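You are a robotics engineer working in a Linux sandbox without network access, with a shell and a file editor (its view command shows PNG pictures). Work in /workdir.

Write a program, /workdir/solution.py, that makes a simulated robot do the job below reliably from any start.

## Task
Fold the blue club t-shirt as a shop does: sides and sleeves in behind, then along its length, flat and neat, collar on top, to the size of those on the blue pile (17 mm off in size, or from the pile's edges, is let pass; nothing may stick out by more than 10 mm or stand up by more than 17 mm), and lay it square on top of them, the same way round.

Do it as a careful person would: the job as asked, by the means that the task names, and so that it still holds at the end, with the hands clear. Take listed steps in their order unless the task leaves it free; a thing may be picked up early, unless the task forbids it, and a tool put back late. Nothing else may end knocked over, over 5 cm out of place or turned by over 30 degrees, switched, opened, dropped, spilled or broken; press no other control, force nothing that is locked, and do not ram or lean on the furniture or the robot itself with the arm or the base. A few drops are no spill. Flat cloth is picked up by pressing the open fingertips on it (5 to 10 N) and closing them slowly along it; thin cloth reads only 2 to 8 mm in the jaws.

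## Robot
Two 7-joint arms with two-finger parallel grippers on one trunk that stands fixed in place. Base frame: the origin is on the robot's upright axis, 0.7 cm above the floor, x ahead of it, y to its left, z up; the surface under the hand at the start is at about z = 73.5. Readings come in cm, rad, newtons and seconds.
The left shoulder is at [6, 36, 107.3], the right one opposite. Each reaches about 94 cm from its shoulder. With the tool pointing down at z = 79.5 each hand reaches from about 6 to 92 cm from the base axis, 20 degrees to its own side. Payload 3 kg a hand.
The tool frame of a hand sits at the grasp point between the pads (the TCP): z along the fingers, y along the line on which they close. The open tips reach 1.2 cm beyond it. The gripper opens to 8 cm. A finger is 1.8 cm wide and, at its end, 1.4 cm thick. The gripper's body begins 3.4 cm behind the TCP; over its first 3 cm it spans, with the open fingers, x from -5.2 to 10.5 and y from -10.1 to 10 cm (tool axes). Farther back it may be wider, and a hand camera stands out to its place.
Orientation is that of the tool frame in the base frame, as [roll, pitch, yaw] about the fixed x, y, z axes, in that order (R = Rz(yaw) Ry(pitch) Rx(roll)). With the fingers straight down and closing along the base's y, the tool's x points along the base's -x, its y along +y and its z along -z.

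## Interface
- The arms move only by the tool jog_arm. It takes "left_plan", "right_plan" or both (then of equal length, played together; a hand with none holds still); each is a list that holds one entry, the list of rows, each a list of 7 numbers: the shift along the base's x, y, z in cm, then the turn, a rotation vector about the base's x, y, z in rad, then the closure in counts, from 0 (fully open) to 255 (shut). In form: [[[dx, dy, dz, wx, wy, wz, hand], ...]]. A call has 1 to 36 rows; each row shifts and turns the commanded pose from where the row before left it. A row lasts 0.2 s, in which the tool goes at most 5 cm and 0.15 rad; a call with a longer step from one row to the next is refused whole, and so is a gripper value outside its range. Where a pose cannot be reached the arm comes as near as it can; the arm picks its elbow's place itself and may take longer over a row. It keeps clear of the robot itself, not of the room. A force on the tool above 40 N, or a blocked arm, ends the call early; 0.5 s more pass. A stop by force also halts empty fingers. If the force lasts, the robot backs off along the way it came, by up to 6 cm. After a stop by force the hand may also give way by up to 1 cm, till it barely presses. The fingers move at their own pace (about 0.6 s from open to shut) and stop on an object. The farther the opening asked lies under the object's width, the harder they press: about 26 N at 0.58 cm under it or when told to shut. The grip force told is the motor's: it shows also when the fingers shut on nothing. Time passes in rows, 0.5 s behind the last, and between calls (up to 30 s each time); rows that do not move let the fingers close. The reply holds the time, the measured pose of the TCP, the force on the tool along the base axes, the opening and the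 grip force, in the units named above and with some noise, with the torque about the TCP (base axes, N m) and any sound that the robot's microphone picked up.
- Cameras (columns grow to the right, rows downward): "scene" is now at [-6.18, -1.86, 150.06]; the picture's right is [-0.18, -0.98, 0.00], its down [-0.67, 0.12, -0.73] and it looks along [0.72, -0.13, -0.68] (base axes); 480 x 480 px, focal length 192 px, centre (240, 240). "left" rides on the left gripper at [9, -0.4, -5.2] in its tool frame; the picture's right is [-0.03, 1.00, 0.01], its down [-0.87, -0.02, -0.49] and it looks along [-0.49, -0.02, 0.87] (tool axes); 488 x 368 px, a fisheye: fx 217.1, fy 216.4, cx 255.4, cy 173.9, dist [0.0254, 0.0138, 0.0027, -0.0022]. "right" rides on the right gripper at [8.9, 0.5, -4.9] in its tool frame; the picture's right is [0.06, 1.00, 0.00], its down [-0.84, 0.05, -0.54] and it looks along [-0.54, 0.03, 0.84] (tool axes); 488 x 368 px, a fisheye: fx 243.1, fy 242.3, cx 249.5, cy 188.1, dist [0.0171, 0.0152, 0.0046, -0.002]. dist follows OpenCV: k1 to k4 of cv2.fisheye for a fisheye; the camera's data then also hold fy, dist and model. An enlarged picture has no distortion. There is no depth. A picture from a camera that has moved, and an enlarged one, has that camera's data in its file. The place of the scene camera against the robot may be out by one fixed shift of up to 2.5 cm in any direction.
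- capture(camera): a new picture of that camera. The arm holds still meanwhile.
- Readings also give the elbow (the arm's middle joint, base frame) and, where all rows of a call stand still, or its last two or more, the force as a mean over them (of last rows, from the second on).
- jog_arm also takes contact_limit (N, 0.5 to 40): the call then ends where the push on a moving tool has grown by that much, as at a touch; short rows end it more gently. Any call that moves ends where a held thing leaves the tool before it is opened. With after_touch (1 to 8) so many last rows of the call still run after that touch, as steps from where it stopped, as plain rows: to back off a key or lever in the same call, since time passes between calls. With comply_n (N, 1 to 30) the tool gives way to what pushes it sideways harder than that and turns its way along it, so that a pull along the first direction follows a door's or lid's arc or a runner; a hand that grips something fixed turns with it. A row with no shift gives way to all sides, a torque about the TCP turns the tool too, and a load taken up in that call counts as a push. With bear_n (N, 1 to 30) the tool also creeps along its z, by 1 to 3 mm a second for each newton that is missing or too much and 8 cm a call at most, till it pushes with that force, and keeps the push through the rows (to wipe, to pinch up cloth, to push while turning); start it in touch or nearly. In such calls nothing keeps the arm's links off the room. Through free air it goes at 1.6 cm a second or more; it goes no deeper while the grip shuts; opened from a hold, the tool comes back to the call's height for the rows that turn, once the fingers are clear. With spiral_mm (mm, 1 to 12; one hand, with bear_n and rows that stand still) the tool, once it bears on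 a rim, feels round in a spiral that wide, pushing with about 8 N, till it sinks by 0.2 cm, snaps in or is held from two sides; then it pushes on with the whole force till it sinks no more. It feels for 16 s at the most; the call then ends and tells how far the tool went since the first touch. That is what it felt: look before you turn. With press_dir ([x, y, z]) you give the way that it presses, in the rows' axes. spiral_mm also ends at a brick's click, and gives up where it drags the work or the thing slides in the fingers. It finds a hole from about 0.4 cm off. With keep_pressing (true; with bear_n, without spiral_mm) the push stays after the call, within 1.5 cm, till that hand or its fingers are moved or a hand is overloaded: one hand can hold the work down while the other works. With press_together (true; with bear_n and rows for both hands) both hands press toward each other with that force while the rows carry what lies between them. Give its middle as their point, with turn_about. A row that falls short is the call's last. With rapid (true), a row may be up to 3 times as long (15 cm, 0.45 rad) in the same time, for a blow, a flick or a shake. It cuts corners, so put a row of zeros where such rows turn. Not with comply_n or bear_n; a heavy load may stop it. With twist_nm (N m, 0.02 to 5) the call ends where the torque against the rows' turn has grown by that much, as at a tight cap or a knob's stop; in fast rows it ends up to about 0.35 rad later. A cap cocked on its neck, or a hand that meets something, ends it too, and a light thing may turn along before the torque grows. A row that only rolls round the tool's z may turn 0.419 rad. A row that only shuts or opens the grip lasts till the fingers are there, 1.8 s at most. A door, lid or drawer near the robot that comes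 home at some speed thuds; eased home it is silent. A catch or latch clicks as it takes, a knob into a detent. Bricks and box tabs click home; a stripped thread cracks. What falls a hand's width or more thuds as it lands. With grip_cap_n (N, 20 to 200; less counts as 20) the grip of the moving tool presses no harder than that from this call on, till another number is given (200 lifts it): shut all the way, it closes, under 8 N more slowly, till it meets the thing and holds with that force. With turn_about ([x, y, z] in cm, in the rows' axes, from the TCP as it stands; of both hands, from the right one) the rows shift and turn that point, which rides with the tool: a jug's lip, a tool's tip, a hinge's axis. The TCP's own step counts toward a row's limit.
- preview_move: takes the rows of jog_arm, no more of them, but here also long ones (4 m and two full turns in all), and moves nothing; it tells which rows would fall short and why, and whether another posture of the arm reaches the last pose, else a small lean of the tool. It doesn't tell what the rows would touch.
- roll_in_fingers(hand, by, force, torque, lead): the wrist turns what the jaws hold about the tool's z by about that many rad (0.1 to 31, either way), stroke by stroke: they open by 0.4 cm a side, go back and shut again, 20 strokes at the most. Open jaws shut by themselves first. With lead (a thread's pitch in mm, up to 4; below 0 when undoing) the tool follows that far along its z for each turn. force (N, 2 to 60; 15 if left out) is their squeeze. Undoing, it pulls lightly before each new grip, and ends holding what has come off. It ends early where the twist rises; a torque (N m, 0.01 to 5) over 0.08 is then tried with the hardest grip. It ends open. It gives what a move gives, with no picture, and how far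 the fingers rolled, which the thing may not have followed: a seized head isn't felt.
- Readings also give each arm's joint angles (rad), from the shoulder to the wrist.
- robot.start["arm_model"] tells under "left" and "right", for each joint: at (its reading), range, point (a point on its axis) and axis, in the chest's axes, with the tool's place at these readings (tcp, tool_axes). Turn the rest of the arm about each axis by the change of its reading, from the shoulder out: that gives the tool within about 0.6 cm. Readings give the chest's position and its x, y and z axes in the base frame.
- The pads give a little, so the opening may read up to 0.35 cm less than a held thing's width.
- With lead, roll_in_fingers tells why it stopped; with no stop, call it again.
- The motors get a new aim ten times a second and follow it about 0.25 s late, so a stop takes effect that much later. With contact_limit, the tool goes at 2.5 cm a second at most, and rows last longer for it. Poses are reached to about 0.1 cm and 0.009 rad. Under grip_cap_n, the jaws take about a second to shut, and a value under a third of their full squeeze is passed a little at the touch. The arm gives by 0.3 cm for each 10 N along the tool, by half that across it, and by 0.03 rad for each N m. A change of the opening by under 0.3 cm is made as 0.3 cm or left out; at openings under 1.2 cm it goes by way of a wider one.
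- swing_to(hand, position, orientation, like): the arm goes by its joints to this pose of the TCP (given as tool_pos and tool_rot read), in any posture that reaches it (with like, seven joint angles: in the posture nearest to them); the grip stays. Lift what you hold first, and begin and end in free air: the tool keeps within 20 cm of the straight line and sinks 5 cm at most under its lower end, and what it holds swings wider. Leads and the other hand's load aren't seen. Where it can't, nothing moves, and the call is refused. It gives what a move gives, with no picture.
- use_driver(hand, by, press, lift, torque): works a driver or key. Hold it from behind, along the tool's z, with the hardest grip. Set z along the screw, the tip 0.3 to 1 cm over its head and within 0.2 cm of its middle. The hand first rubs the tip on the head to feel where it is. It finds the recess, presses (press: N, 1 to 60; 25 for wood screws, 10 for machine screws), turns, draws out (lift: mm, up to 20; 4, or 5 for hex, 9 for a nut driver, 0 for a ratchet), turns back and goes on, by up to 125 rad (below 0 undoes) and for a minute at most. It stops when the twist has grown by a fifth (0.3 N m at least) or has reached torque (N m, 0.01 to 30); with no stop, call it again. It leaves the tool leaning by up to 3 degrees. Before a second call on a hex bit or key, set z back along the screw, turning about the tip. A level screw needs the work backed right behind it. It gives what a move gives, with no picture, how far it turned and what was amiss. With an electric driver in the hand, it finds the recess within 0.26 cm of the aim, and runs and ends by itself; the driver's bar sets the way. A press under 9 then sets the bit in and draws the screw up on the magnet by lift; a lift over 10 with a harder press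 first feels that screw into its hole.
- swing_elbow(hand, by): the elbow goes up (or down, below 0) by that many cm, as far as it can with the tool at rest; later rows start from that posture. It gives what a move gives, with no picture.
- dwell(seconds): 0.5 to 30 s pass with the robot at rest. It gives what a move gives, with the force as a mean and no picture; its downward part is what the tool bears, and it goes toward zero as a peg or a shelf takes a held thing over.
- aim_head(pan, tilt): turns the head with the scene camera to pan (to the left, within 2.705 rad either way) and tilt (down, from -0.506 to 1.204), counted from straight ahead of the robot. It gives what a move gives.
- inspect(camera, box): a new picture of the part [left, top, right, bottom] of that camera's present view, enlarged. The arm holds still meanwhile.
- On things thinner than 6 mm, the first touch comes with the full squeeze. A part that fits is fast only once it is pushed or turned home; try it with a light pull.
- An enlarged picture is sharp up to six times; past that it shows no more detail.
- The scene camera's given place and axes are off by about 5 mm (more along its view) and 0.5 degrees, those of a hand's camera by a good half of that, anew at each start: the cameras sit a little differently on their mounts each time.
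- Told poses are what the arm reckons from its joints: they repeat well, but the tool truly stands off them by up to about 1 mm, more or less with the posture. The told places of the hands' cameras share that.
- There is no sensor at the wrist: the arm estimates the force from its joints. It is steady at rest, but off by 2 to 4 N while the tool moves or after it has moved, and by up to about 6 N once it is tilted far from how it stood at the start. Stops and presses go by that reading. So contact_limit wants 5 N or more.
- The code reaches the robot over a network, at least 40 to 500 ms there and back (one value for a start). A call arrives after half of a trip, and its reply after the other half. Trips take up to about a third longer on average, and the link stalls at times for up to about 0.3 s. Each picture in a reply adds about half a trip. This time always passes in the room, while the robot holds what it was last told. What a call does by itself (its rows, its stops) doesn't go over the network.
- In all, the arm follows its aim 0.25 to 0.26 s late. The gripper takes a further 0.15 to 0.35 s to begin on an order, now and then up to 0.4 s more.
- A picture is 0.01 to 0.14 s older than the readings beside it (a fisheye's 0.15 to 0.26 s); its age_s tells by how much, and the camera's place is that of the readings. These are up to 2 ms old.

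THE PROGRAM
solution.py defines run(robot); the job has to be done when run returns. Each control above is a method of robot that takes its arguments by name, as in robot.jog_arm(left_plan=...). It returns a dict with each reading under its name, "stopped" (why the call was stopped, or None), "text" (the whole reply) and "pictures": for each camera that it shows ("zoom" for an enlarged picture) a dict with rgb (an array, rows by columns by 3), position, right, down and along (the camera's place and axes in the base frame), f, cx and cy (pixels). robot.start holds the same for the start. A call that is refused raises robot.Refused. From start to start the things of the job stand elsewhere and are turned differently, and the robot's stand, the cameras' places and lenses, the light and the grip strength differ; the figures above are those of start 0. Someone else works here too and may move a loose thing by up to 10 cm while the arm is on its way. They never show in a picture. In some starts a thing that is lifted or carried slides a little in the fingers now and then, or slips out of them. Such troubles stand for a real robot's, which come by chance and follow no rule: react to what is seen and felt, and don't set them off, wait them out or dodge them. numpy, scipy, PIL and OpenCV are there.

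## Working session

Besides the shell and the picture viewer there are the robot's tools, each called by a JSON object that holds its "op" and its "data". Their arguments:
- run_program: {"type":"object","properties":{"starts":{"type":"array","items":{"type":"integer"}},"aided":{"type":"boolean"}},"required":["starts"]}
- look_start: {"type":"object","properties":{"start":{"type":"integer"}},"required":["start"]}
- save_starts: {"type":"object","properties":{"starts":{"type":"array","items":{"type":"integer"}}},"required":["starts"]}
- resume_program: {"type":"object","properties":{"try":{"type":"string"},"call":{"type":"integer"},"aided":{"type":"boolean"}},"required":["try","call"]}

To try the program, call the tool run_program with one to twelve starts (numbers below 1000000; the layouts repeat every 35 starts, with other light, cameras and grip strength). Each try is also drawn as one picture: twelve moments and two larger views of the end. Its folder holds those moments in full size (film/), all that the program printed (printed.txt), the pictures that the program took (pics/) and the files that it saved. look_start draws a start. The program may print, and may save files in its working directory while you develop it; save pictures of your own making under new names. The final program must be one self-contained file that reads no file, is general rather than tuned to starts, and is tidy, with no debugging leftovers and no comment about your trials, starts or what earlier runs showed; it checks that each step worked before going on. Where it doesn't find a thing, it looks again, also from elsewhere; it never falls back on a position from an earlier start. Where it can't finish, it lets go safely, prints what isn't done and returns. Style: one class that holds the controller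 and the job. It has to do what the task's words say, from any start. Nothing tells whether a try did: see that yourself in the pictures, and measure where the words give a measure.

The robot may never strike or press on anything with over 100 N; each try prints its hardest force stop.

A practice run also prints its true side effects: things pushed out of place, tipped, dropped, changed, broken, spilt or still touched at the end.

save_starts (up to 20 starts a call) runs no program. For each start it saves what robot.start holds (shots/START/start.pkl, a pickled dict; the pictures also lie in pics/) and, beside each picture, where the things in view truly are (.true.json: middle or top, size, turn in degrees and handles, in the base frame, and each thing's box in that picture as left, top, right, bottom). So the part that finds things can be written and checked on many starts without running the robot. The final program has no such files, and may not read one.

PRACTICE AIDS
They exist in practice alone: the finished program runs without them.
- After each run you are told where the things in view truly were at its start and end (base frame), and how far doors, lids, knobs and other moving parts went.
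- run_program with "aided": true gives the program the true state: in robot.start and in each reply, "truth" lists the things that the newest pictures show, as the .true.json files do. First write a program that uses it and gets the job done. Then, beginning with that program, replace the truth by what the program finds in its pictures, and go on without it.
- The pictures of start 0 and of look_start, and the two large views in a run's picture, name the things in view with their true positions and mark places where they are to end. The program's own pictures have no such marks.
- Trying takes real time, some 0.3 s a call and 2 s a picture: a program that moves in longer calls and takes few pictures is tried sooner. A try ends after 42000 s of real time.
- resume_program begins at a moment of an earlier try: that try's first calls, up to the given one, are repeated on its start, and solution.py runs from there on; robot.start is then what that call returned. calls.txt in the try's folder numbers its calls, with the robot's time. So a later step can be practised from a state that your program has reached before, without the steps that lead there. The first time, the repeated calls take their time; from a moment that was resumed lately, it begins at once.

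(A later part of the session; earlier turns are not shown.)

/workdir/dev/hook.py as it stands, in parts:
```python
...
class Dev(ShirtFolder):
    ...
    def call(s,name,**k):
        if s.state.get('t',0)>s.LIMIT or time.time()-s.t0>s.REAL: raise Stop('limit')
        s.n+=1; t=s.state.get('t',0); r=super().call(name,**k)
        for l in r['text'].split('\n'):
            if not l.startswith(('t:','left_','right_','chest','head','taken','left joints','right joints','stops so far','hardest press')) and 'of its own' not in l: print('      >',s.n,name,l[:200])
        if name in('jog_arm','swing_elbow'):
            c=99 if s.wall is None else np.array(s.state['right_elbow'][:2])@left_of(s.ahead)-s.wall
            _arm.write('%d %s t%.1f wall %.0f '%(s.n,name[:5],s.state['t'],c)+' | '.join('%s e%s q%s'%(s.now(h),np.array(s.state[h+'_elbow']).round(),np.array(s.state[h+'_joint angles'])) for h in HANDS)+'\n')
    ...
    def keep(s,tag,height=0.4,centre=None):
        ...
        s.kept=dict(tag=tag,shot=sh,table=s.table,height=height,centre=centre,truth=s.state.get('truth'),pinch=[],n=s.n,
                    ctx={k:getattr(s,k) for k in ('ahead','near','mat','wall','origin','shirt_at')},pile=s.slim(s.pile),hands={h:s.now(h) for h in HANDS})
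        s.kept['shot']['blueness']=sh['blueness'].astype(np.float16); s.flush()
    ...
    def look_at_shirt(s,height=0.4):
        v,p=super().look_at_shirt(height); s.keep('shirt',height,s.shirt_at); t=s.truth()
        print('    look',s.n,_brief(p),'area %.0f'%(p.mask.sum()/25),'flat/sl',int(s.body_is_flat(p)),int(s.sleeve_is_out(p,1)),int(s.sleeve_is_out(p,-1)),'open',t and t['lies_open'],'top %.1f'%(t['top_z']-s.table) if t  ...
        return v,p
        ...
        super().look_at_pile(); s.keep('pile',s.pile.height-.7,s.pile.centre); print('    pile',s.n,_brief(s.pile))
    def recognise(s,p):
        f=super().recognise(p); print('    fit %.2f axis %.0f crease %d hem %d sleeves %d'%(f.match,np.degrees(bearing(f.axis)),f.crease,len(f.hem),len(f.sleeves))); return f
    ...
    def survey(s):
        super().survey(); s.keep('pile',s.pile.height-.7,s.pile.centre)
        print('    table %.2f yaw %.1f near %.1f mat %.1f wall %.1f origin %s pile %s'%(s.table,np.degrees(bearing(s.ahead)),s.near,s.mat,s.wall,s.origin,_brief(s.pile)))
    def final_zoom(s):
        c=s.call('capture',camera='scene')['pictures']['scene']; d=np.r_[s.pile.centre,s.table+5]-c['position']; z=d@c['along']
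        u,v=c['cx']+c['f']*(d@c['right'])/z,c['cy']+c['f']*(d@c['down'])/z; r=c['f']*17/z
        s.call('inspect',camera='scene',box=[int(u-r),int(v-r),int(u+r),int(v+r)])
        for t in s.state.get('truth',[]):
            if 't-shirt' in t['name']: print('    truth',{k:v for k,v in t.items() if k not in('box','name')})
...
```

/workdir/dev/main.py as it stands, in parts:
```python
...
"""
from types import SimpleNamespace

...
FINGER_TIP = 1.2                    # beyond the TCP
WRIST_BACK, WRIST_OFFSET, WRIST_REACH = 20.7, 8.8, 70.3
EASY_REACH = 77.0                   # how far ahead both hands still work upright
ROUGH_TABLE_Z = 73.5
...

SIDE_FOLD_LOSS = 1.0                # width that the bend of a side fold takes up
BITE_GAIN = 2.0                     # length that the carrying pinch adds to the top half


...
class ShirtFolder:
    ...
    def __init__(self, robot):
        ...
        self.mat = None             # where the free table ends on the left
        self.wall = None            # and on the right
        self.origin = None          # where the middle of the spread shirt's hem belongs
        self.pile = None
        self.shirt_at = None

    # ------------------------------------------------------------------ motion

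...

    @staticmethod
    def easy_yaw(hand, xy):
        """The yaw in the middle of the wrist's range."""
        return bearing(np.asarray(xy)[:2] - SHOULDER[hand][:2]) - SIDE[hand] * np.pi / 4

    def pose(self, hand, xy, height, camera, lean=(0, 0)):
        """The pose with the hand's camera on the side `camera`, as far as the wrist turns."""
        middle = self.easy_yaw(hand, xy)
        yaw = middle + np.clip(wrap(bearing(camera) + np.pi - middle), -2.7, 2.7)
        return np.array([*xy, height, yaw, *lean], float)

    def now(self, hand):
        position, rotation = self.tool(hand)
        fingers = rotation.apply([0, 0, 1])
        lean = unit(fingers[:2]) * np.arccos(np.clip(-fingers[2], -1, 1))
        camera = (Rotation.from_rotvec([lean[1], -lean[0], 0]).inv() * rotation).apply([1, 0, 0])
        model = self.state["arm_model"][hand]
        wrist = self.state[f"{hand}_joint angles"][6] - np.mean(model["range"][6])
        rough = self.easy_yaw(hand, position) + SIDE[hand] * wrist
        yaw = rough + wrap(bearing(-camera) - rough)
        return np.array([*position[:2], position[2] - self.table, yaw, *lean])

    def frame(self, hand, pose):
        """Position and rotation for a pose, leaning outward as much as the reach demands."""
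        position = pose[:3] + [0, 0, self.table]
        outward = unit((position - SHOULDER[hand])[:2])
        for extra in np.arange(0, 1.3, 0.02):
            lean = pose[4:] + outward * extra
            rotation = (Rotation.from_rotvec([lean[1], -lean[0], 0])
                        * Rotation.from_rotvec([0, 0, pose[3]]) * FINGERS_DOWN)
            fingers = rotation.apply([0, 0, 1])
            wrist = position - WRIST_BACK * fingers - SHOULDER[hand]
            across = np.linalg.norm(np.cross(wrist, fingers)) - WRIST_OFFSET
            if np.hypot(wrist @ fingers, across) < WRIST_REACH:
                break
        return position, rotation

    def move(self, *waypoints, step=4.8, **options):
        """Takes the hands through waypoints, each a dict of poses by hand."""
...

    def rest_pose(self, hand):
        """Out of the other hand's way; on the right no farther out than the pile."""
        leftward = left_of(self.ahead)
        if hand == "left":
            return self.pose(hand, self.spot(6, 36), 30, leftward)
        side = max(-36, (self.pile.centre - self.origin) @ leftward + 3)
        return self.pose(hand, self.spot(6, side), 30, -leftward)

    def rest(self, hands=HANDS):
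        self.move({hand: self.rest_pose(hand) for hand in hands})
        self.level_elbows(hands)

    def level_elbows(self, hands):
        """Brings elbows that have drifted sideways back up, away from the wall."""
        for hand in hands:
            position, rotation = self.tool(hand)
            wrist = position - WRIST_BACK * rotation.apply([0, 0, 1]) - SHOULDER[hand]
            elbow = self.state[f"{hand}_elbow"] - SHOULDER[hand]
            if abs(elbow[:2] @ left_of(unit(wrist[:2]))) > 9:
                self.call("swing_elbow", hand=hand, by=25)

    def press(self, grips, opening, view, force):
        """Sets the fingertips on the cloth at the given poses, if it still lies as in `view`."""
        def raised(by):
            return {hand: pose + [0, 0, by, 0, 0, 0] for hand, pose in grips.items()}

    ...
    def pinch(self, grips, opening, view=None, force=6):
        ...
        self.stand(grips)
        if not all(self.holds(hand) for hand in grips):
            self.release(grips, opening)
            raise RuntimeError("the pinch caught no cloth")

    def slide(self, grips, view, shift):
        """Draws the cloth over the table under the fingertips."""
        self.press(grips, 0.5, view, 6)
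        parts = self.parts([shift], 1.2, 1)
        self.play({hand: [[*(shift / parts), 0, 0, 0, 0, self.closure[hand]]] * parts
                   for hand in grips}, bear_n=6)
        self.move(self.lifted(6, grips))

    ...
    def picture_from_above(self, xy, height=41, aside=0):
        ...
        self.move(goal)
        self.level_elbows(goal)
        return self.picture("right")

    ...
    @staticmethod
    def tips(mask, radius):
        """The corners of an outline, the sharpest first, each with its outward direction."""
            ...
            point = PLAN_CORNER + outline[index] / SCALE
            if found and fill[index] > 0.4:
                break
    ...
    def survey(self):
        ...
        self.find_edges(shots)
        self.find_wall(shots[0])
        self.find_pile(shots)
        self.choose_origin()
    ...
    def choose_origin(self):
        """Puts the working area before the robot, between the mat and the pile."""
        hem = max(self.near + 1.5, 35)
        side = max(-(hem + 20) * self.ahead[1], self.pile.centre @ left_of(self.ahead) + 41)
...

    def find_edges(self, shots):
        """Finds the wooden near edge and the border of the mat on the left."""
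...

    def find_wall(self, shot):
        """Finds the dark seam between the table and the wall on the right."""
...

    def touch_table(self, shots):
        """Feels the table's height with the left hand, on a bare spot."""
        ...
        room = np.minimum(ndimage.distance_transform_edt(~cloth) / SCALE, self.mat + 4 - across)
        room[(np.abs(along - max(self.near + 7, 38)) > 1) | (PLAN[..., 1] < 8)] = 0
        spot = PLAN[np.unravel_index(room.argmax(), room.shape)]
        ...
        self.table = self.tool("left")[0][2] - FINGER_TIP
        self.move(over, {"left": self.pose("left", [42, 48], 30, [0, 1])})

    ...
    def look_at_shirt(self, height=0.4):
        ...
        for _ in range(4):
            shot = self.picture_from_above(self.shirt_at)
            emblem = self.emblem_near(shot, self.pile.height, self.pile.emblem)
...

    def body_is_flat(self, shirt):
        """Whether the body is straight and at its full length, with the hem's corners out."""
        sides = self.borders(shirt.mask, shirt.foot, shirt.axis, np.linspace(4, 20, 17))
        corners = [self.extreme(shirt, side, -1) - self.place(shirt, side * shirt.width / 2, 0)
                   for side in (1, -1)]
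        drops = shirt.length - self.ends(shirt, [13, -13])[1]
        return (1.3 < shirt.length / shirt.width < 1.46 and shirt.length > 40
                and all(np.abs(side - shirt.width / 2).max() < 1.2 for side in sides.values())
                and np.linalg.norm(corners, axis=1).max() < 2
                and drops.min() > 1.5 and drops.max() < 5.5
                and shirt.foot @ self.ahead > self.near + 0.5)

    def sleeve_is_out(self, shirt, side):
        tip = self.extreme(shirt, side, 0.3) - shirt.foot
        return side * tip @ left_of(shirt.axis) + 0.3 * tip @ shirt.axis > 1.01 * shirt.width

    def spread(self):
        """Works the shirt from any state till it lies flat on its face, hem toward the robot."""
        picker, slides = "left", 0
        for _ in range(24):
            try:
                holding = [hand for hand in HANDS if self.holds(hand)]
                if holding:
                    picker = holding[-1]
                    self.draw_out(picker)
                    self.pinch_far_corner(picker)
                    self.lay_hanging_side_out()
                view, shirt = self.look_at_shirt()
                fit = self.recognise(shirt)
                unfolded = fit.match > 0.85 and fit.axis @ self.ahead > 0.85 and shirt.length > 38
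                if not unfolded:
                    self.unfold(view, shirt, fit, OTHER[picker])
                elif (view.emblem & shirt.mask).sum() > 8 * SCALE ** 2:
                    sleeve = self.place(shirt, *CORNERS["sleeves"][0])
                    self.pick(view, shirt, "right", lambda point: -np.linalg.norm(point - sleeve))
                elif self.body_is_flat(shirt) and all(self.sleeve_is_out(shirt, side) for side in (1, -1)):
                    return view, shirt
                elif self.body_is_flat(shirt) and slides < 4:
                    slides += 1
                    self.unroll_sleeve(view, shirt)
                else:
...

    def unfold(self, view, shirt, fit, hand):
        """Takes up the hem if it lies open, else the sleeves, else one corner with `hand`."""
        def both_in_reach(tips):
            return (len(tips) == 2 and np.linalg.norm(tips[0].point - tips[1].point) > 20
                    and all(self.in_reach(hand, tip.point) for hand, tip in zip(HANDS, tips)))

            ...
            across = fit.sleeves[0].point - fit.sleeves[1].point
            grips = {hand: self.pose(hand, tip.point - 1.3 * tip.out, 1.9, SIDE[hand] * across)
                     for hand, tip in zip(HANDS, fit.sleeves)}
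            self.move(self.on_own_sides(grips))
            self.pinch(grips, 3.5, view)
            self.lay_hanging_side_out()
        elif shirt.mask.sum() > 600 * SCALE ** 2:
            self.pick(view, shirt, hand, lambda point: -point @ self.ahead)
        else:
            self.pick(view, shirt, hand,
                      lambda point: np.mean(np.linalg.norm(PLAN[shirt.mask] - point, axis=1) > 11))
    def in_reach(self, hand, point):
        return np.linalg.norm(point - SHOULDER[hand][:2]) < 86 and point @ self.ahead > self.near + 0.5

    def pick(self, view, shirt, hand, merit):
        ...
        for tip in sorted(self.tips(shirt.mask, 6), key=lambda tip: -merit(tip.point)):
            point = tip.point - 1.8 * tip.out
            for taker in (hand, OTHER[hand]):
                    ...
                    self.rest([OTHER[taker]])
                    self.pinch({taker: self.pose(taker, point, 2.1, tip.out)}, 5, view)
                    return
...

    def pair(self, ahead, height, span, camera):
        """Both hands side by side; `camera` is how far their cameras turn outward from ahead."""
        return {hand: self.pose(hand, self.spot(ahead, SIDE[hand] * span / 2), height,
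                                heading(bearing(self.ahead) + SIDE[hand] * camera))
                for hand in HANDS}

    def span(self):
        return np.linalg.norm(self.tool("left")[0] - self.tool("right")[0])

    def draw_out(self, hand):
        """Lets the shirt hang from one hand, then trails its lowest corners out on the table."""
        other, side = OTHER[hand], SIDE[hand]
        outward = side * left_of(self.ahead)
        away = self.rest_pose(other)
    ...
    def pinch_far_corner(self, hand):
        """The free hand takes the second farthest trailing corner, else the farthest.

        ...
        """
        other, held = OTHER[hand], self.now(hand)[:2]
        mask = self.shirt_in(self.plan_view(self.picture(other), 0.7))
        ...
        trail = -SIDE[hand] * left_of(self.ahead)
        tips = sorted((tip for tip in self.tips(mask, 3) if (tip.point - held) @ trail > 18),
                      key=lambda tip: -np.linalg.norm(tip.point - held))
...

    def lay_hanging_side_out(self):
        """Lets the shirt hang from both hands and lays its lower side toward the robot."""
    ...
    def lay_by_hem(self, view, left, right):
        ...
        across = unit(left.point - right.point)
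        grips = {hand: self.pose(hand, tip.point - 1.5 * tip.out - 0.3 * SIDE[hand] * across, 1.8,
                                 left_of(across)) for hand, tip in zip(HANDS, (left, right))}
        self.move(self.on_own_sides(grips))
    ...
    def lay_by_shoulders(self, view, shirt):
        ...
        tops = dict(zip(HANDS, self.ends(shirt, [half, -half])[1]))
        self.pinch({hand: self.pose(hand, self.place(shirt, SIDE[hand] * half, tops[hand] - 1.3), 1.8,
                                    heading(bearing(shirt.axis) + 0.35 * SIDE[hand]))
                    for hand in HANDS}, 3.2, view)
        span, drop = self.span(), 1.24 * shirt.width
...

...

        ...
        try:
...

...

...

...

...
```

```bash
cd /workdir && cp dev/main.py dev/main_021.py && cat > /tmp/e.py <<'E'
exec(open('dev/p.py').read())
rep("WRIST_REACH = 20.7, 8.8, 70.3","WRIST_REACH = 20.7, 8.8, 70.8")
rep('''SIDE_FOLD_LOSS = 1.0                # width that the bend of a side fold takes up
BITE_GAIN = 2.0                     # length that the carrying pinch adds to the top half
''','''SLEEVE_LOSS, HEM_LOSS = 1.8, 0.7    # width that the bend and the pinch take up in a side fold
BITE_GAIN = 1.7                     # length that the carrying pinch adds to the top half
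''')
rep("        self.wall = None            # and on the right\n","")
between("    def frame(self, hand, pose):","    def move(",'''    @staticmethod
    def rotation(pose):
        return (Rotation.from_rotvec([pose[5], -pose[4], 0])
                * Rotation.from_rotvec([0, 0, pose[3]]) * FINGERS_DOWN)

    def reaches(self, hand, pose):
        fingers = self.rotation(pose).apply([0, 0, 1])
        wrist = pose[:3] + [0, 0, self.table] - WRIST_BACK * fingers - SHOULDER[hand]
        across = np.linalg.norm(np.cross(wrist, fingers)) - WRIST_OFFSET
        return np.hypot(wrist @ fingers, across) < WRIST_REACH

    def leant(self, hand, pose, way):
        """The pose, leaning this way as much as the reach demands."""
        for extra in np.arange(0, 0.86, 0.02):
            leaning = pose + [0, 0, 0, 0, *(extra * way)]
            if self.reaches(hand, leaning):
                break
        return leaning

    def frame(self, hand, pose):
        """The position and the rotation that stand for a pose."""
        pose = self.leant(hand, pose, unit(pose[:2] - SHOULDER[hand][:2]))
        return pose[:3] + [0, 0, self.table], self.rotation(pose)

    def grip(self, hand, xy, camera):
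        """A pose on flat cloth. It leans only about the closing line, so that both tips touch."""
        pose = self.pose(hand, xy, 1.8, camera)
        if self.reaches(hand, pose):
            return pose
        outward = bearing(xy - SHOULDER[hand][:2])
        for freedom in (0.8, 0.5, 0.25, 0):
            way = heading(outward + np.clip(wrap(bearing(camera) - outward), -freedom, freedom))
            pose = self.leant(hand, self.pose(hand, xy, 1.8, way), way)
            if np.linalg.norm(pose[4:]) < 0.4:
                break
        return pose

''')
between("    def rest_pose(self, hand):","    def press(",'''    def rest_pose(self, hand):
        """Out of the other hand's way; on the right no farther out than the pile."""
        leftward = left_of(self.ahead)
        ahead = (SHOULDER[hand][:2] - self.origin) @ self.ahead + 52
        side = 36 if hand == "left" else max(-36, (self.pile.centre - self.origin) @ leftward + 3)
        return self.pose(hand, self.spot(ahead, side), 30, SIDE[hand] * leftward)

    def rest(self, hands=HANDS):
        self.move({hand: self.rest_pose(hand) for hand in hands})
        self.raise_elbows(hands)

    def raise_elbows(self, hands):
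        """Brings arms that have drifted sideways back upright, clear of the wall and each other."""
        for hand in hands:
            position, rotation = self.tool(hand)
            wrist = position - WRIST_BACK * rotation.apply([0, 0, 1]) - SHOULDER[hand]
            elbow = self.state[f"{hand}_elbow"] - SHOULDER[hand]
            joints = np.array(self.state[f"{hand}_joint angles"])
            if abs(joints[2]) > 1.3 or abs(elbow[:2] @ left_of(unit(wrist[:2]))) > 10:
                joints[[0, 1, 2, 4]] = -SIDE[hand] * bearing(wrist), joints[1] * np.cos(joints[2]), 0, 0
                with suppress(RuntimeError):
                    self.call("swing_to", hand=hand, position=position.tolist(), like=joints.tolist(),
                              orientation=list(self.state[f"{hand}_tool_rot"]))

''')
rep("from types import SimpleNamespace","from contextlib import suppress\nfrom types import SimpleNamespace")
between("        parts = self.parts([shift], 1.2, 1)","        self.move(self.lifted(6, grips))",'''        self.move({hand: self.now(hand) + [*shift, 0, 0, 0, 0] for hand in grips}, step=1.2, bear_n=6)
''')
rep("        self.level_elbows(goal)\n","        self.raise_elbows(goal)\n")
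rep("        self.find_wall(shots[0])\n","")
between("    def find_wall(","    def touch_table(","")
between("        hem = max(self.near + 1.5, 35)","    def find_edges(",'''        hem = max(self.near + 1.5, 38)
        left, right = self.mat - 31, self.pile.centre @ left_of(self.ahead) + 41
        side = np.clip(-(hem + 20) * self.ahead[1], right, left) if right < left else (left + right) / 2
        self.origin = hem * self.ahead + min(side, left + 3) * left_of(self.ahead)

''')
rep("room[(np.abs(along - max(self.near + 7, 38)) > 1) | (PLAN[..., 1] < 8)] = 0","room[(np.abs(along - max(self.near + 7, 46)) > 3) | (np.abs(PLAN[..., 1] - 22) > 14)] = 0")
rep('''self.pose("left", [42, 48], 30, [0, 1])''','''self.pose("left", [56, 46], 30, [0, 1])''')
rep("    def tips(mask, radius):","    def tips(mask, radius, bluntest=0.4):")
rep("fill[index] > 0.4:","fill[index] > bluntest:")
between("    def body_is_flat(","    def unfold(",'''    def body_is_flat(self, shirt):
        """Whether the body is straight and at its full length, with the hem's corners out."""
        sides = self.borders(shirt.mask, shirt.foot, shirt.axis, np.linspace(4, 20, 17))
        missing = [(self.place(shirt, side * shirt.width / 2, 0) - self.extreme(shirt, side, -1))
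                   @ unit(side * left_of(shirt.axis) - shirt.axis) for side in (1, -1)]
        drops = shirt.length - self.ends(shirt, [13, -13])[1]
        return (1.28 < shirt.length / shirt.width < 1.46 and shirt.length > 40
                and all(np.abs(side - shirt.width / 2).max() < 1.3 for side in sides.values())
                and max(missing) < 1.6 and drops.min() > 1.5 and drops.max() < 5.5
                and shirt.foot @ self.ahead > self.near - 1)

    def sleeve_reach(self, shirt, side):
        """How far a sleeve's tip is out, in lengths of the shirt; 0.8 is all the way."""
        tip = self.extreme(shirt, side, 0.3) - shirt.foot
        return (side * tip @ left_of(shirt.axis) + 0.3 * tip @ shirt.axis) / shirt.length

    def offset(self, shirt):
        """How far the chest lies to the left of the working area's middle."""
        return (self.place(shirt, 0, 30) - self.origin) @ left_of(self.ahead)

    def spread(self):
        """Works the shirt from any state till it lies flat on its face, hem toward the robot."""
        picker, slides = "left", 0
        for _ in range(30):
            try:
                holding = [hand for hand in HANDS if self.holds(hand)]
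                if holding:
                    picker = holding[-1]
                    self.draw_out(picker)
                    self.pinch_far_corner(picker)
                    self.lay_hanging_side_out()
                view, shirt = self.look_at_shirt()
                fit = self.recognise(shirt)
                sleeves = min(self.sleeve_reach(shirt, side) for side in (1, -1))
                if not self.is_unfolded(shirt, fit):
                    self.unfold(view, shirt, fit, OTHER[picker])
                elif (view.emblem & shirt.mask).sum() > 8 * SCALE ** 2:
                    sleeve = self.place(shirt, *CORNERS["sleeves"][0])
                    self.pick(view, shirt, "right", lambda point: -np.linalg.norm(point - sleeve))
                elif not self.body_is_flat(shirt) or slides > 4:
                    slides = 0
                    self.lay_by_shoulders(view, shirt)
                elif sleeves > (0.745 if slides < 2 else 0.715) and self.offset(shirt) < 3:
                    return view, shirt
                else:
                    slides += 1
                    self.unroll_sleeve(view, shirt)
            except RuntimeError as setback:
                print(f"Spreading goes on after a setback: {setback}.")
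                holding = [hand for hand in HANDS if self.holds(hand)]
                self.release([hand for hand in HANDS if hand not in holding[-1:]])
        raise RuntimeError("the shirt could not be spread out")

    def is_unfolded(self, shirt, fit):
        """Whether the shirt lies at full length, collar away; the hem may hang over the edge."""
        overhangs = shirt.foot @ self.ahead < self.near
        return (fit.match > (0.8 if overhangs else 0.85) and fit.axis @ self.ahead > 0.85
                and shirt.length > (33 if overhangs else 38))

''')
rep('''            return (len(tips) == 2 and np.linalg.norm(tips[0].point - tips[1].point) > 20
''','''            return (self.misses < 2 and len(tips) == 2
                    and np.linalg.norm(tips[0].point - tips[1].point) > 20
''')
rep("self.pose(hand, tip.point - 1.3 * tip.out, 1.9, SIDE[hand] * across)","self.grip(hand, tip.point - self.inset(1.3) * tip.out, SIDE[hand] * across)")
rep("        self.shirt_at = None\n","        self.shirt_at = None\n        self.misses = 0             # pinches in a row that caught nothing\n")
rep('''        if not all(self.holds(hand) for hand in grips):
            self.release(grips, opening)
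            raise RuntimeError("the pinch caught no cloth")
''','''        if not all(self.holds(hand) for hand in grips):
            self.misses += 1
            self.release(grips, opening)
            raise RuntimeError("the pinch caught no cloth")
        self.misses = 0

    def inset(self, usual):
        """How far inside the outline to pinch: deeper after a miss."""
        return usual + 0.6 * (self.misses % 4)
''')
rep("SHOULDER[hand][:2]) < 86 and","SHOULDER[hand][:2]) < 85.5 and")
rep("point = tip.point - 1.8 * tip.out","point = tip.point - self.inset(1.8) * tip.out")
rep("self.pose(taker, point, 2.1, tip.out)}, 5, view)","self.grip(taker, point, tip.out) + [0, 0, 0.3, 0, 0, 0]}, 5, view)")
between('''        """The free hand takes the second farthest''','''        other, held = ''','''        """The free hand takes one of the farthest trailing corners.

        Behind a sleeve trail a corner of the hem and, away from the robot, the other sleeve.
        """
''')
between("        tips = sorted((tip for tip in self.tips(mask, 3)","    def lay_hanging_side_out",'''        tips = [tip for tip in self.tips(mask, 3, 0.44)
                if (tip.point - held) @ trail > 18 and self.in_reach(other, tip.point)]
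        if not tips:
            raise RuntimeError("no trailing corner was seen")
        reach = max(np.linalg.norm(tip.point - held) for tip in tips)
        tip = max((tip for tip in tips if np.linalg.norm(tip.point - held) > reach - 5.5),
                  key=lambda tip: tip.point @ self.ahead)
        self.pinch({other: self.grip(other, tip.point - self.inset(1.1) * tip.out, tip.out + trail)}, 3.5)

''')
rep('''        grips = {hand: self.pose(hand, tip.point - 1.5 * tip.out - 0.3 * SIDE[hand] * across, 1.8,
                                 left_of(across)) for hand, tip in zip(HANDS, (left, right))}''','''        grips = {hand: self.grip(hand, tip.point - self.inset(1.5) * tip.out - 0.3 * SIDE[hand] * across,
                                 left_of(across)) for hand, tip in zip(HANDS, (left, right))}''')
between("    def pair(","    def span(",'''    def pair(self, ahead, height, span, camera):
        """Both hands side by side, no farther ahead than they reach.

        `camera` is how far their cameras turn outward from ahead.
        """
        while any(np.linalg.norm(np.r_[self.spot(ahead, SIDE[hand] * span / 2), self.table + height]
                                 - SHOULDER[hand]) > FULL_REACH for hand in HANDS):
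            ahead -= 0.2
        return {hand: self.pose(hand, self.spot(ahead, SIDE[hand] * span / 2), height,
                                heading(bearing(self.ahead) + SIDE[hand] * camera))
                for hand in HANDS}

''')
rep("EASY_REACH = 77.0 ","FULL_REACH = 93.2                   # from the shoulder to the TCP\nEASY_REACH = 77.0 ")
between("        self.pinch({hand: self.pose(hand, self.place(shirt, SIDE[hand] * half","        span, drop =",'''        points = {hand: self.place(shirt, SIDE[hand] * half, tops[hand] - self.inset(1.3)) for hand in HANDS}
        if self.misses > 2 or not all(self.in_reach(hand, points[hand]) for hand in HANDS):
            self.lay_by_hem(view, *(SimpleNamespace(point=self.extreme(shirt, side, -1),
                                                    out=unit(side * left_of(shirt.axis) - shirt.axis))
                                    for side in (1, -1)))
            return
        self.pinch({hand: self.grip(hand, points[hand], heading(bearing(shirt.axis) + 0.35 * SIDE[hand]))
                    for hand in HANDS}, 3.2, view)
''')
rep("(drop + 0.5, 2))), step=4)","(drop, 2.6))), step=4)")
between("    def side_grips(","    # ----------------------------------------------------------------- folding",'''    def side_grips(self, far, shirt, sleeve_inset, hem_inset):
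        """Poses on the side of the hand `far`: its own at the sleeve, the other's at the hem."""
        near, side = OTHER[far], SIDE[far]
        corner = self.extreme(shirt, side, -1, hem_inset)
        corner += max(0, self.near + 0.8 - corner @ self.ahead) * shirt.axis
        return {far: self.grip(far, self.extreme(shirt, side, 0.2, sleeve_inset) - 0.3 * shirt.axis, shirt.axis),
                near: self.grip(near, corner, -shirt.axis)}

    def unroll_sleeve(self, view, shirt):
        """Draws the shirt sideways, which rolls the trailing sleeve out from under itself.

        Toward the things on the mat the hands go with their narrow side first.
        """
        leftward, offset = left_of(self.ahead), self.offset(shirt)
        if offset < 3:
            shift = (9.5 - offset) * leftward
            grips = {hand: self.pose(hand, self.place(shirt, shirt.width / 2 + u, v), 1.8, -leftward)
                     for hand, u, v in (("left", 1, 0.73 * shirt.length), ("right", -2, 2.5))}
        else:
            shift = -offset * leftward
            grips = self.side_grips("right", shirt, 2.2, 3)
        with self.side_by_side(grips):
            self.slide(grips, view, shift)
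        self.shirt_at = self.shirt_at + shift

''')
between("    def on_own_sides(","    def fold_sides(",'''    def on_own_sides(self, poses):
        """These poses raised and moved sideways, so that the arms can pass each other."""
        leftward, clear = left_of(self.ahead), {}
        for hand, pose in poses.items():
            aside = max(0, 18 - SIDE[hand] * (pose[:2] - self.origin) @ leftward)
            ahead = max(0, 40 - (pose[:2] - SHOULDER[hand][:2]) @ self.ahead)
            clear[hand] = np.r_[pose[:2] + SIDE[hand] * aside * leftward + ahead * self.ahead, 14, pose[3], 0, 0]
        return clear

    @contextmanager
    def side_by_side(self, grips):
        """Lets each hand come in from its own side, and leave that way."""
        self.move(self.on_own_sides(grips))
        try:
            yield
        finally:
            self.move(self.lifted(1.5), self.on_own_sides(self.lifted(0)))

    def fold_side(self, far, view, shirt, lines, slack):
        """Folds the side of the hand `far` in.

        `lines` tells how far from the middle the fold lies at the sleeve and at the hem, and
        `slack` by how much the sleeve will lengthen as it is pulled straight.
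        """
        outward = SIDE[far] * left_of(shirt.axis)
        grips = self.side_grips(far, shirt, self.inset(1.2), self.inset(1.3))
        goals = {}
        for hand, line in zip(grips, lines + [SLEEVE_LOSS - slack / 2, HEM_LOSS]):
            flap = (grips[hand][:2] - shirt.foot) @ outward - line
            goals[hand] = np.r_[grips[hand][:2] - 2 * flap * outward, 2.6, grips[hand][3], 0.3 * outward]
            if not self.reaches(hand, goals[hand]):
                goals[hand] = self.grip(hand, goals[hand][:2], -heading(grips[hand][3])) + [0, 0, 1, 0, 0, 0]
        with self.side_by_side(grips):
            self.pinch(grips, 2.8, view)
            self.turn_over(grips, goals, 0.85, 2.8)

''')
rep("from contextlib import suppress","from contextlib import contextmanager, suppress")
rep('''        for _ in range(7):
            top, hem''','''        slack = {hand: max(0, 0.795 - self.sleeve_reach(shirt, SIDE[hand])) * shirt.length for hand in HANDS}
        for _ in range(7):
            top, hem''')
rep('''            if not unfolded:
                return view, shirt
''','''            if not unfolded:
                return
''')
rep("target -= np.clip(error, -1.5, 1.5)","target -= 0.7 * error")
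rep("self.fold_side(hand, view, shirt, *target)","self.fold_side(hand, view, shirt, target, slack[hand])")
between("    def fold_length(","        pull = max(",'''    def fold_length(self):
        """Folds the hem over to the collar, first drawing the strip near if need be."""
        view, strip = self.look_at_shirt()
        if abs(strip.width - self.pile.width + 0.3) > 1.5 or strip.length < 1.8 * self.pile.length:
            raise RuntimeError("the folded sides do not match the pile")
        top_half = strip.length / 2 + 2.2 - BITE_GAIN
        landing = 2 * (strip.length - top_half) - 2.7
''')
rep('''        self.move(self.on_own_sides(grips))
        try:
            self.pinch(grips, 3.6, view)
            self.turn_over(starts, goals, 0.73, 3.6)
        finally:
            self.move(self.on_own_sides(self.lifted(0)))
''','''        with self.side_by_side(grips):
            self.pinch(grips, 3.6, view)
            self.turn_over(starts, goals, 0.73, 3.6)
''')
rep("self.place(strip, u, hem + 0.7)","self.place(strip, u, hem + self.inset(0.7))")
between("        def over_pile(v, height, lean=0.0):","    def pat_flat(",'''        def over_pile(v, height, lean=0.0):
            return {"right": np.r_[self.place(pile, 0, v), pile.height + height,
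                                   bearing(pile.axis) - quarter, lean * pile.axis]}

        drop = pile.length - 2
        self.move(*({"right": np.r_[self.place(parcel, 0, v), height, yaw, 0, 0]}
                    for v, height in ((4.5, 12), (12, 22), (12, pile.height + drop + 5))),
                  over_pile(drop + 4, drop + 5), step=4)
        self.follow_pile()
        self.move(over_pile(drop + 4, drop + 1.5), over_pile(drop - 2, drop - 1.5), over_pile(9, 11),
                  over_pile(4.5, 5.5, 0.15), over_pile(2.2, 2.6, 0.3), step=3)
        self.release(["right"], 4.8, -2 * pile.axis)

    def follow_pile(self):
        """Goes by the pile's emblem, seen past the hanging shirt, if the pile has been moved."""
        pile = self.pile
        found = self.emblem_near(self.picture("right"), pile.height, pile.emblem)
        if found is not None and 1.5 < np.linalg.norm(found[0] - pile.emblem) < 15:
            turn = heading(bearing(found[1]) - bearing(pile.emblem_axis))
            turn = np.array([turn, left_of(turn)])
            pile.centre, pile.foot = found[0] + (np.array([pile.centre, pile.foot]) - pile.emblem) @ turn
            pile.axis = pile.axis @ turn
            pile.emblem, pile.emblem_axis = found

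''')
rep('self.level_elbows(["right"])\n        for opening','for opening')
between("    def run(self):","            self.pat_flat()",'''    def persist(self, step):
        """Gives a step three tries."""
        for _ in range(2):
            try:
                return step()
            except RuntimeError as setback:
                print(f"Trying again: {setback}.")
                self.let_go()
        return step()

    def fold_and_carry(self):
        self.fold_sides(*self.spread())
        self.persist(self.fold_length)
        self.persist(self.carry_to_pile)

    def run(self):
        try:
            self.survey()
            self.persist(self.fold_and_carry)
''')
save()
h=open('dev/hook.py').read()
h=h.replace("c=99 if s.wall is None else np.array(s.state['right_elbow'][:2])@left_of(s.ahead)-s.wall","c=99 if s.mat is None else np.array(s.state['right_elbow'][:2])@left_of(s.ahead)-s.mat+100")
h=h.replace("name in('jog_arm','swing_elbow')","name in('jog_arm','swing_to')").replace("'mat','wall','origin'","'mat','origin'").replace(" wall %.1f origin"," origin").replace("s.mat,s.wall,s.origin","s.mat,s.origin")
h=h.replace("int(s.sleeve_is_out(p,1)),int(s.sleeve_is_out(p,-1))","'%.3f %.3f off %.1f'%(s.sleeve_reach(p,1),s.sleeve_reach(p,-1),s.offset(p))")
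h=h.replace("        s.n+=1; t=s.state.get('t',0); r=super().call(name,**k)\n","        s.n+=1; t=s.state.get('t',0)\n        if name=='swing_to': print('      swing',s.n,k['hand'],np.array(s.state[k['hand']+'_joint angles']))\n        r=super().call(name,**k)\n")
h=h.replace("    def recognise(s,p):","""    def follow_pile(s):
        e=s.pile.emblem; super().follow_pile(); s.keep('over',s.pile.height,s.pile.centre); f=s.emblem_near(s.shot,s.pile.height,e); t=s.truth()
        print('    over: emblem moved',f and f[0]-e,'hang',t and (s.tool('right')[0][2]-np.array([t['neck']]+t['own_corners'][:2])[:,2]))
    def recognise(s,p):""")
open('dev/hook.py','w').write(h)
r=open('dev/res.py').read().replace("if 'wall' not in d['ctx']: s+='    d.wall=d.mat-100\\n'\n",""); open('dev/res.py','w').write(r)
E
python3 /tmp/e.py && python3 -m pyflakes dev/main.py; cat > dev/t8.py <<'E'
exec(open('dev/ld.py').read())
for fn in sys.argv[1:]:
    f,d,v,s=shirt(fn)
    if s.length<33 or s.width<27: continue
    sides=f.borders(s.mask,s.foot,s.axis,np.linspace(4,20,17))
    miss=np.array([(f.place(s,k*s.width/2,0)-f.extreme(s,k,-1))@unit(k*left_of(s.axis)-s.axis) for k in(1,-1)])
    print(fn[5:-10],'flat',int(f.body_is_flat(s)),'L%.1f W%.1f'%(s.length,s.width),'side',np.array([np.abs(x-s.width/2).max() for x in sides.values()]),'miss',miss,'drops',s.length-f.ends(s,[13,-13])[1],'sl %.3f %.3f'%(f.sleeve_reach(s,1),f.sleeve_reach(s,-1)),'edge %.1f'%(s.foot@f.ahead-f.near),d['T'] and d['T']['lies_open'])
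E
python3 dev/t8.py runs/021_start{0,3,6,19}/v*shirt.pkl
```

```text
021_start0/v06 flat 0 L42.9 W32.1 side [0.4 0.4] miss [-0.5  0.7] drops [3.7 4.2] sl 0.704 0.798 edge -1.0 0.93
021_start0/v07 flat 1 L44.5 W32.2 side [0.1 0.2] miss [0.8 0.4] drops [3.1 3.5] sl 0.646 0.688 edge 2.5 0.91
021_start0/v08 flat 1 L43.9 W32.5 side [0.3 0.3] miss [0.4 0.5] drops [3.  3.1] sl 0.662 0.789 edge 2.0 0.95
021_start0/v09 flat 1 L44.0 W32.4 side [0.1 0.5] miss [0.5 0.5] drops [2.8 3.2] sl 0.734 0.807 edge 1.6 0.98
021_start0/v10 flat 1 L44.2 W32.5 side [0.3 0.4] miss [0.5 0.5] drops [3.  3.1] sl 0.753 0.805 edge 0.8 0.99
021_start3/v05 flat 0 L42.8 W30.2 side [1.2 1. ] miss [1.5 2.2] drops [3.9 4.4] sl 0.692 0.667 edge 10.9 0.87
021_start3/v06 flat 0 L42.7 W30.2 side [1.1 0.9] miss [1.2 2.1] drops [4. 5.] sl 0.698 0.663 edge 11.2 0.87
021_start3/v07 flat 1 L43.1 W31.6 side [0.2 0.1] miss [1.  0.7] drops [3.4 3.4] sl 0.666 0.639 edge 10.1 0.9
021_start3/v08 flat 1 L42.9 W32.0 side [0.2 0.2] miss [0.5 0.8] drops [3.6 3.2] sl 0.699 0.777 edge 9.9 0.95
021_start3/v09 flat 1 L42.8 W32.2 side [0.2 0.2] miss [0.7 0.9] drops [3.2 3.3] sl 0.760 0.788 edge 9.5 0.98
021_start6/v05 flat 0 L43.2 W32.1 side [0.7 0.5] miss [1.  2.6] drops [3.4 3.8] sl 0.729 0.708 edge 2.1 0.91
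021_start6/v06 flat 1 L43.7 W32.0 side [0.2 0.3] miss [0.5 0.2] drops [3.5 3.2] sl 0.732 0.654 edge 3.1 0.92
021_start6/v07 flat 0 L43.6 W30.5 side [1.7 1.1] miss [3.  1.4] drops [3.  3.4] sl 0.738 0.739 edge 2.0 0.93
021_start6/v08 flat 0 L43.7 W32.2 side [0.2 0.4] miss [0.7 2.4] drops [3.4 3.2] sl 0.645 0.654 edge 0.2 0.91
021_start6/v09 flat 1 L43.7 W32.5 side [0.1 0.2] miss [0.5 0.4] drops [3.2 3.2] sl 0.633 0.683 edge 3.3 0.91
021_start6/v10 flat 0 L43.5 W30.8 side [1.2 0.9] miss [2.4 0.7] drops [2.1 3.5] sl 0.640 0.786 edge 3.4 0.92
021_start6/v11 flat 1 L43.7 W31.7 side [0.4 0.3] miss [1.4 1. ] drops [2.8 3.4] sl 0.634 0.786 edge 3.6 0.93
021_start6/v12 flat 1 L43.5 W33.0 side [0.3 0.3] miss [0.8 0.6] drops [2.7 3.1] sl 0.744 0.807 edge 2.9 0.99
021_start6/v13 flat 0 L43.5 W32.9 side [0.2 0.2] miss [0.3 1.7] drops [2.9 3. ] sl 0.710 0.805 edge 2.6 1.0
021_start6/v14 flat 1 L43.7 W32.7 side [0.2 0.3] miss [0.4 0.9] drops [3.  3.1] sl 0.704 0.799 edge 2.6 1.0
021_start6/v15 flat 1 L43.6 W33.0 side [0.2 0.2] miss [0.4 0.5] drops [2.7 3.1] sl 0.789 0.811 edge 2.5 1.0
021_start19/v06 flat 1 L44.5 W32.3 side [0.3 0.3] miss [0.4 1.4] drops [3.4 4. ] sl 0.699 0.688 edge 11.9 0.95
021_start19/v07 flat 0 L44.4 W32.5 side [0.4 0.4] miss [0.5 2. ] drops [3.1 3.6] sl 0.714 0.771 edge 11.5 0.97
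021_start19/v08 flat 1 L44.5 W32.6 side [0.1 0.2] miss [0.8 0.9] drops [3.2 2.9] sl 0.664 0.667 edge 11.7 0.93
021_start19/v09 flat 1 L43.9 W33.0 side [0.3 0.3] miss [0.5 1.5] drops [3.1 2.8] sl 0.682 0.774 edge 11.4 0.97
021_start19/v10 flat 1 L43.9 W33.0 side [0.2 0.2] miss [0.5 0.8] drops [2.9 2.8] sl 0.751 0.802 edge 11.1 1.0
021_start19/v11 flat 0 L44.0 W33.0 side [0.2 0.3] miss [0.4 1.8] drops [2.9 2.7] sl 0.755 0.800 edge 10.7 1.0
021_start19/v12 flat 1 L44.7 W32.5 side [0.2 0.2] miss [0.7 0.8] drops [3.3 3.4] sl 0.667 0.673 edge 12.3 0.94
021_start19/v13 flat 1 L44.2 W33.1 side [0.2 0.2] miss [0.5 1.6] drops [3.  2.8] sl 0.682 0.765 edge 12.1 0.98
021_start19/v14 flat 1 L44.1 W33.1 side [0.1 0.2] miss [0.5 0.7] drops [3. 3.] sl 0.767 0.795 edge 12.1 1.0
python3.13: No module named pyflakes
```

```bash
cd /workdir && cat > dev/ov.py <<'E'
# overlay: ov.py COLS SIZE pkls : shirt mask outline (yellow) and unseen (red)
exec(open('dev/ld.py').read())
ims=[]
for fn in sys.argv[3:]:
    f,d=ld(fn); v=f.plan_view(d['shot'],d['height']); m=f.shirt_in(v); im=render(fn,30); t=np.linspace(30,-30,480); c=d['centre']; Y,X=np.meshgrid(c[1]+t,c[0]+t)
    for k,col in((~v.seen,(0,0,255)),(m,(0,255,255))):
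        if k is not None: cv2.drawContours(im,cv2.findContours(f.sample(k,np.dstack([X,Y])).astype(np.uint8),cv2.RETR_LIST,1)[0],-1,col,1)
    ims.append(im)
mont(ims,cols=int(sys.argv[1]),size=int(sys.argv[2]))
E
python3 dev/ov.py 4 380 runs/021_start19/v{07,11}*.pkl runs/021_start6/v{13,07}*.pkl
```

```text
(no output)
```

View /tmp/m.png

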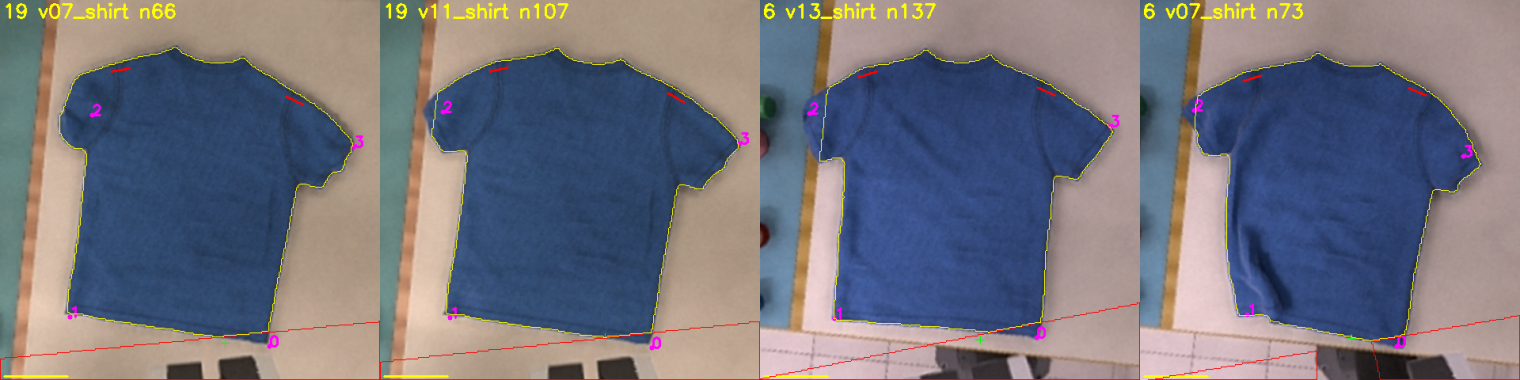

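```bash
cd /workdir && cat > /tmp/e.py <<'E'
exec(open('dev/p.py').read())
rep("shot = self.picture_from_above(self.shirt_at)","shot = self.picture_from_above(self.shirt_at - 3.5 * self.ahead)")
save()
h=open('dev/hook.py').read()
h=h.replace("""    def final_zoom(s):
        c=s.call('capture',camera='scene')['pictures']['scene']; d=np.r_[s.pile.centre,s.table+5]-c['position']; z=d@c['along']
        u,v=c['cx']+c['f']*(d@c['right'])/z,c['cy']+c['f']*(d@c['down'])/z; r=c['f']*17/z
        s.call('inspect',camera='scene',box=[int(u-r),int(v-r),int(u+r),int(v+r)])
""","""    def zoom(s,xy,h=2,R=17):
        c=s.call('capture',camera='scene')['pictures']['scene']; d=np.r_[xy,s.table+h]-c['position']; z=d@c['along']
        u,v=c['cx']+c['f']*(d@c['right'])/z,c['cy']+c['f']*(d@c['down'])/z; r=c['f']*R/z
        s.call('inspect',camera='scene',box=[int(u-r),int(v-r),int(u+r),int(v+r)])
    def top(s,tag):
        s.call('capture',camera='right'); t=s.truth(); print('    top',tag,s.n,t and '%.1f'%(t['top_z']-s.table),t and (np.array(t['own_corners'])[:,2]-s.table))
    def final_zoom(s):
        s.zoom(s.pile.centre,5)
""")
open('dev/hook.py','w').write(h)
E
python3 /tmp/e.py; python3 dev/res.py runs/021_start0/v12_shirt.pkl <<'E'
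v,p=d.look_at_shirt()
d.rest(); d.zoom(d.place(p,0,32),2,14)
def at(u,v_,h): return {'right':d.pose('right',d.place(p,u,v_),h,-left_of(p.axis))}
d.set_opening(['right'],1.5); d.move(at(0,32,8)); d.top('before')
for u,v_ in ((-0.5,32),(2,33),(5,33.5),(1,28)):
    d.move(at(u,v_,6),at(u,v_,2.6),at(u,v_,1.6),at(u,v_,1.6)); print(d.state['right_force'],d.now('right')[2]); d.move(at(u,v_,8)); d.top('pressed')
d.rest(); d.zoom(d.place(p,0,32),2,14)
d.fold_length()
v,p=d.look_at_shirt(1.2); d.rest(); d.zoom(p.centre)
d.carry_to_pile(); d.top('laid'); d.rest(); d.final_zoom(); d.pat_flat(); d.top('patted'); d.check_stack(); d.rest()
E
```

```text
(no output)
```

{"op": "resume_program", "data": {"try": "021_start0", "call": 123, "aided": true}}

```text
start 0: the program ran to its end; ended at 308 s after 13 calls; force stops 1, the hardest at 54 N; side effects: club tee is still touched; picture: runs/022_start0/film.png
truly, at the start (base frame, cm): blue club t-shirt middle [64.9, -3.9, 76.1], its own corners (two of the hem, then the upper outer ends) [[66.6, -4.9, 73.6], [64.1, 1.3, 73.6], [62.5, 5.2, 74.0], [70.4, -12.2, 73.6]], the middle of its top edge [66.6, 7.4, 73.6], 24% lying open; folded club t-shirt middle [67.0, -35.3, 76.5]; red spare spool middle [56.7, 46.0, 75.4], turned -76.0 degrees; blue washer tub middle [45.9, 48.4, 75.5], turned -52.0 degrees; folded club t-shirt middle [67.6, -35.9, 74.5]; pink leader spool middle [64.5, 49.7, 75.4], turned -142.0 degrees; orange bearing carton middle [48.3, 54.2, 75.6], turned -121.0 degrees; purple wax stick middle [63.4, 57.4, 76.3], turned -141.0 degrees; yellow grease jar middle [55.5, 59.2, 75.5], turned -88.0 degrees
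truly, at the end (base frame, cm): blue club t-shirt middle [65.5, 15.1, 74.2], its own corners (two of the hem, then the upper outer ends) [[42.6, 12.3, 75.2], [43.3, 18.7, 75.4], [74.9, 15.5, 75.3], [77.0, 20.9, 74.8]], the middle of its top edge [84.9, 12.8, 73.7], 55% lying open; red spare spool middle [56.7, 46.0, 75.4], turned -76.0 degrees; pink leader spool middle [64.5, 49.7, 75.4], turned -142.0 degrees; blue washer tub middle [45.9, 48.4, 75.5], turned -52.0 degrees; purple wax stick middle [63.4, 57.4, 76.3], turned -141.0 degrees; orange bearing carton middle [48.3, 54.2, 75.6], turned -121.0 degrees; green cleaner bottle middle [81.6, 49.6, 78.1], turned -148.0 degrees; yellow grease jar middle [55.5, 59.2, 75.5], turned -88.0 degrees; amber oil dropper middle [69.9, 57.5, 77.7], turned -110.0 degrees; white swab tube middle [75.9, 58.5, 77.1], turned -51.0 degrees
```

```bash
cd /workdir && sh dev/logs.sh 250
```

```text
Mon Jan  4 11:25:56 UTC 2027
== runs/022_start0
    look 2 c[64.6 15.2] a-0.8 L44.2 W19.2 area 833 flat/sl 0 0.479 0.518 off 9.9 open 0.54 top 3.9
    top before 7 3.9 [1.7 2.  1.8 1.7]
[0.4, 1.3, 11.9] 2.4200000000000017
    top pressed 10 3.9 [1.7 2.  1.9 1.6]
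      > 11 jog_arm stopped in row 6 (right hand): the force on the tool passed its limit at 54 N (the readings are from after the stop); the commanded pose is now the measured one
Traceback (most recent call last):
  File "solution.py", line 1142, in go
    try: f()
         ~^^
  File "solution.py", line 1172, in <lambda>
    go(d,lambda:body(d))
                ~~~~^^^
  File "solution.py", line 1155, in body
    d.move(at(u,v_,6),at(u,v_,2.6),at(u,v_,1.6),at(u,v_,1.6)); print(d.state['right_force'],d.now('right')[2]); d.move(at(u,v_,8)); d.top('pressed')
    ~~~~~~^^^^^^^^^^^^^^^^^^^^^^^^^^^^^^^^^^^^^^^^^^^^^^^^^^^
  File "solution.py", line 175, in move
    raise RuntimeError(f"the arm was stopped: {stopped}")
RuntimeError: the arm was stopped: stopped in row 6 (right hand): the force on the tool passed its limit at 54 N (the readings are from after the stop); the commanded pose is now the measured one

end n11 t307 real28
```

```bash
cd /workdir && cat > dev/z.py <<'E'
# z.py SIZE COLS run... : all zoom pictures of runs (only those after the resume point are usually there)
import cv2,glob,numpy as np,sys
S,C=int(sys.argv[1]),int(sys.argv[2]); ims=[]
for r in sys.argv[3:]:
    for f in sorted(glob.glob(r+'/pics/*zoom*.png')):
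        im=cv2.imread(f).astype(np.float32); im=255*(im/np.percentile(im,90)).clip(0,1)**0.6; im=cv2.resize(im.astype(np.uint8),(S,S),interpolation=cv2.INTER_AREA)
        cv2.putText(im,r.split('start')[-1],(4,20),0,.7,(0,0,255),2); ims.append(im)
while len(ims)%C: ims.append(ims[0]*0)
cv2.imwrite('/tmp/m.png',np.vstack([np.hstack(ims[i:i+C]) for i in range(0,len(ims),C)]))
E
python3 dev/z.py 600 2 runs/022_start0
```

```text
(no output)
```

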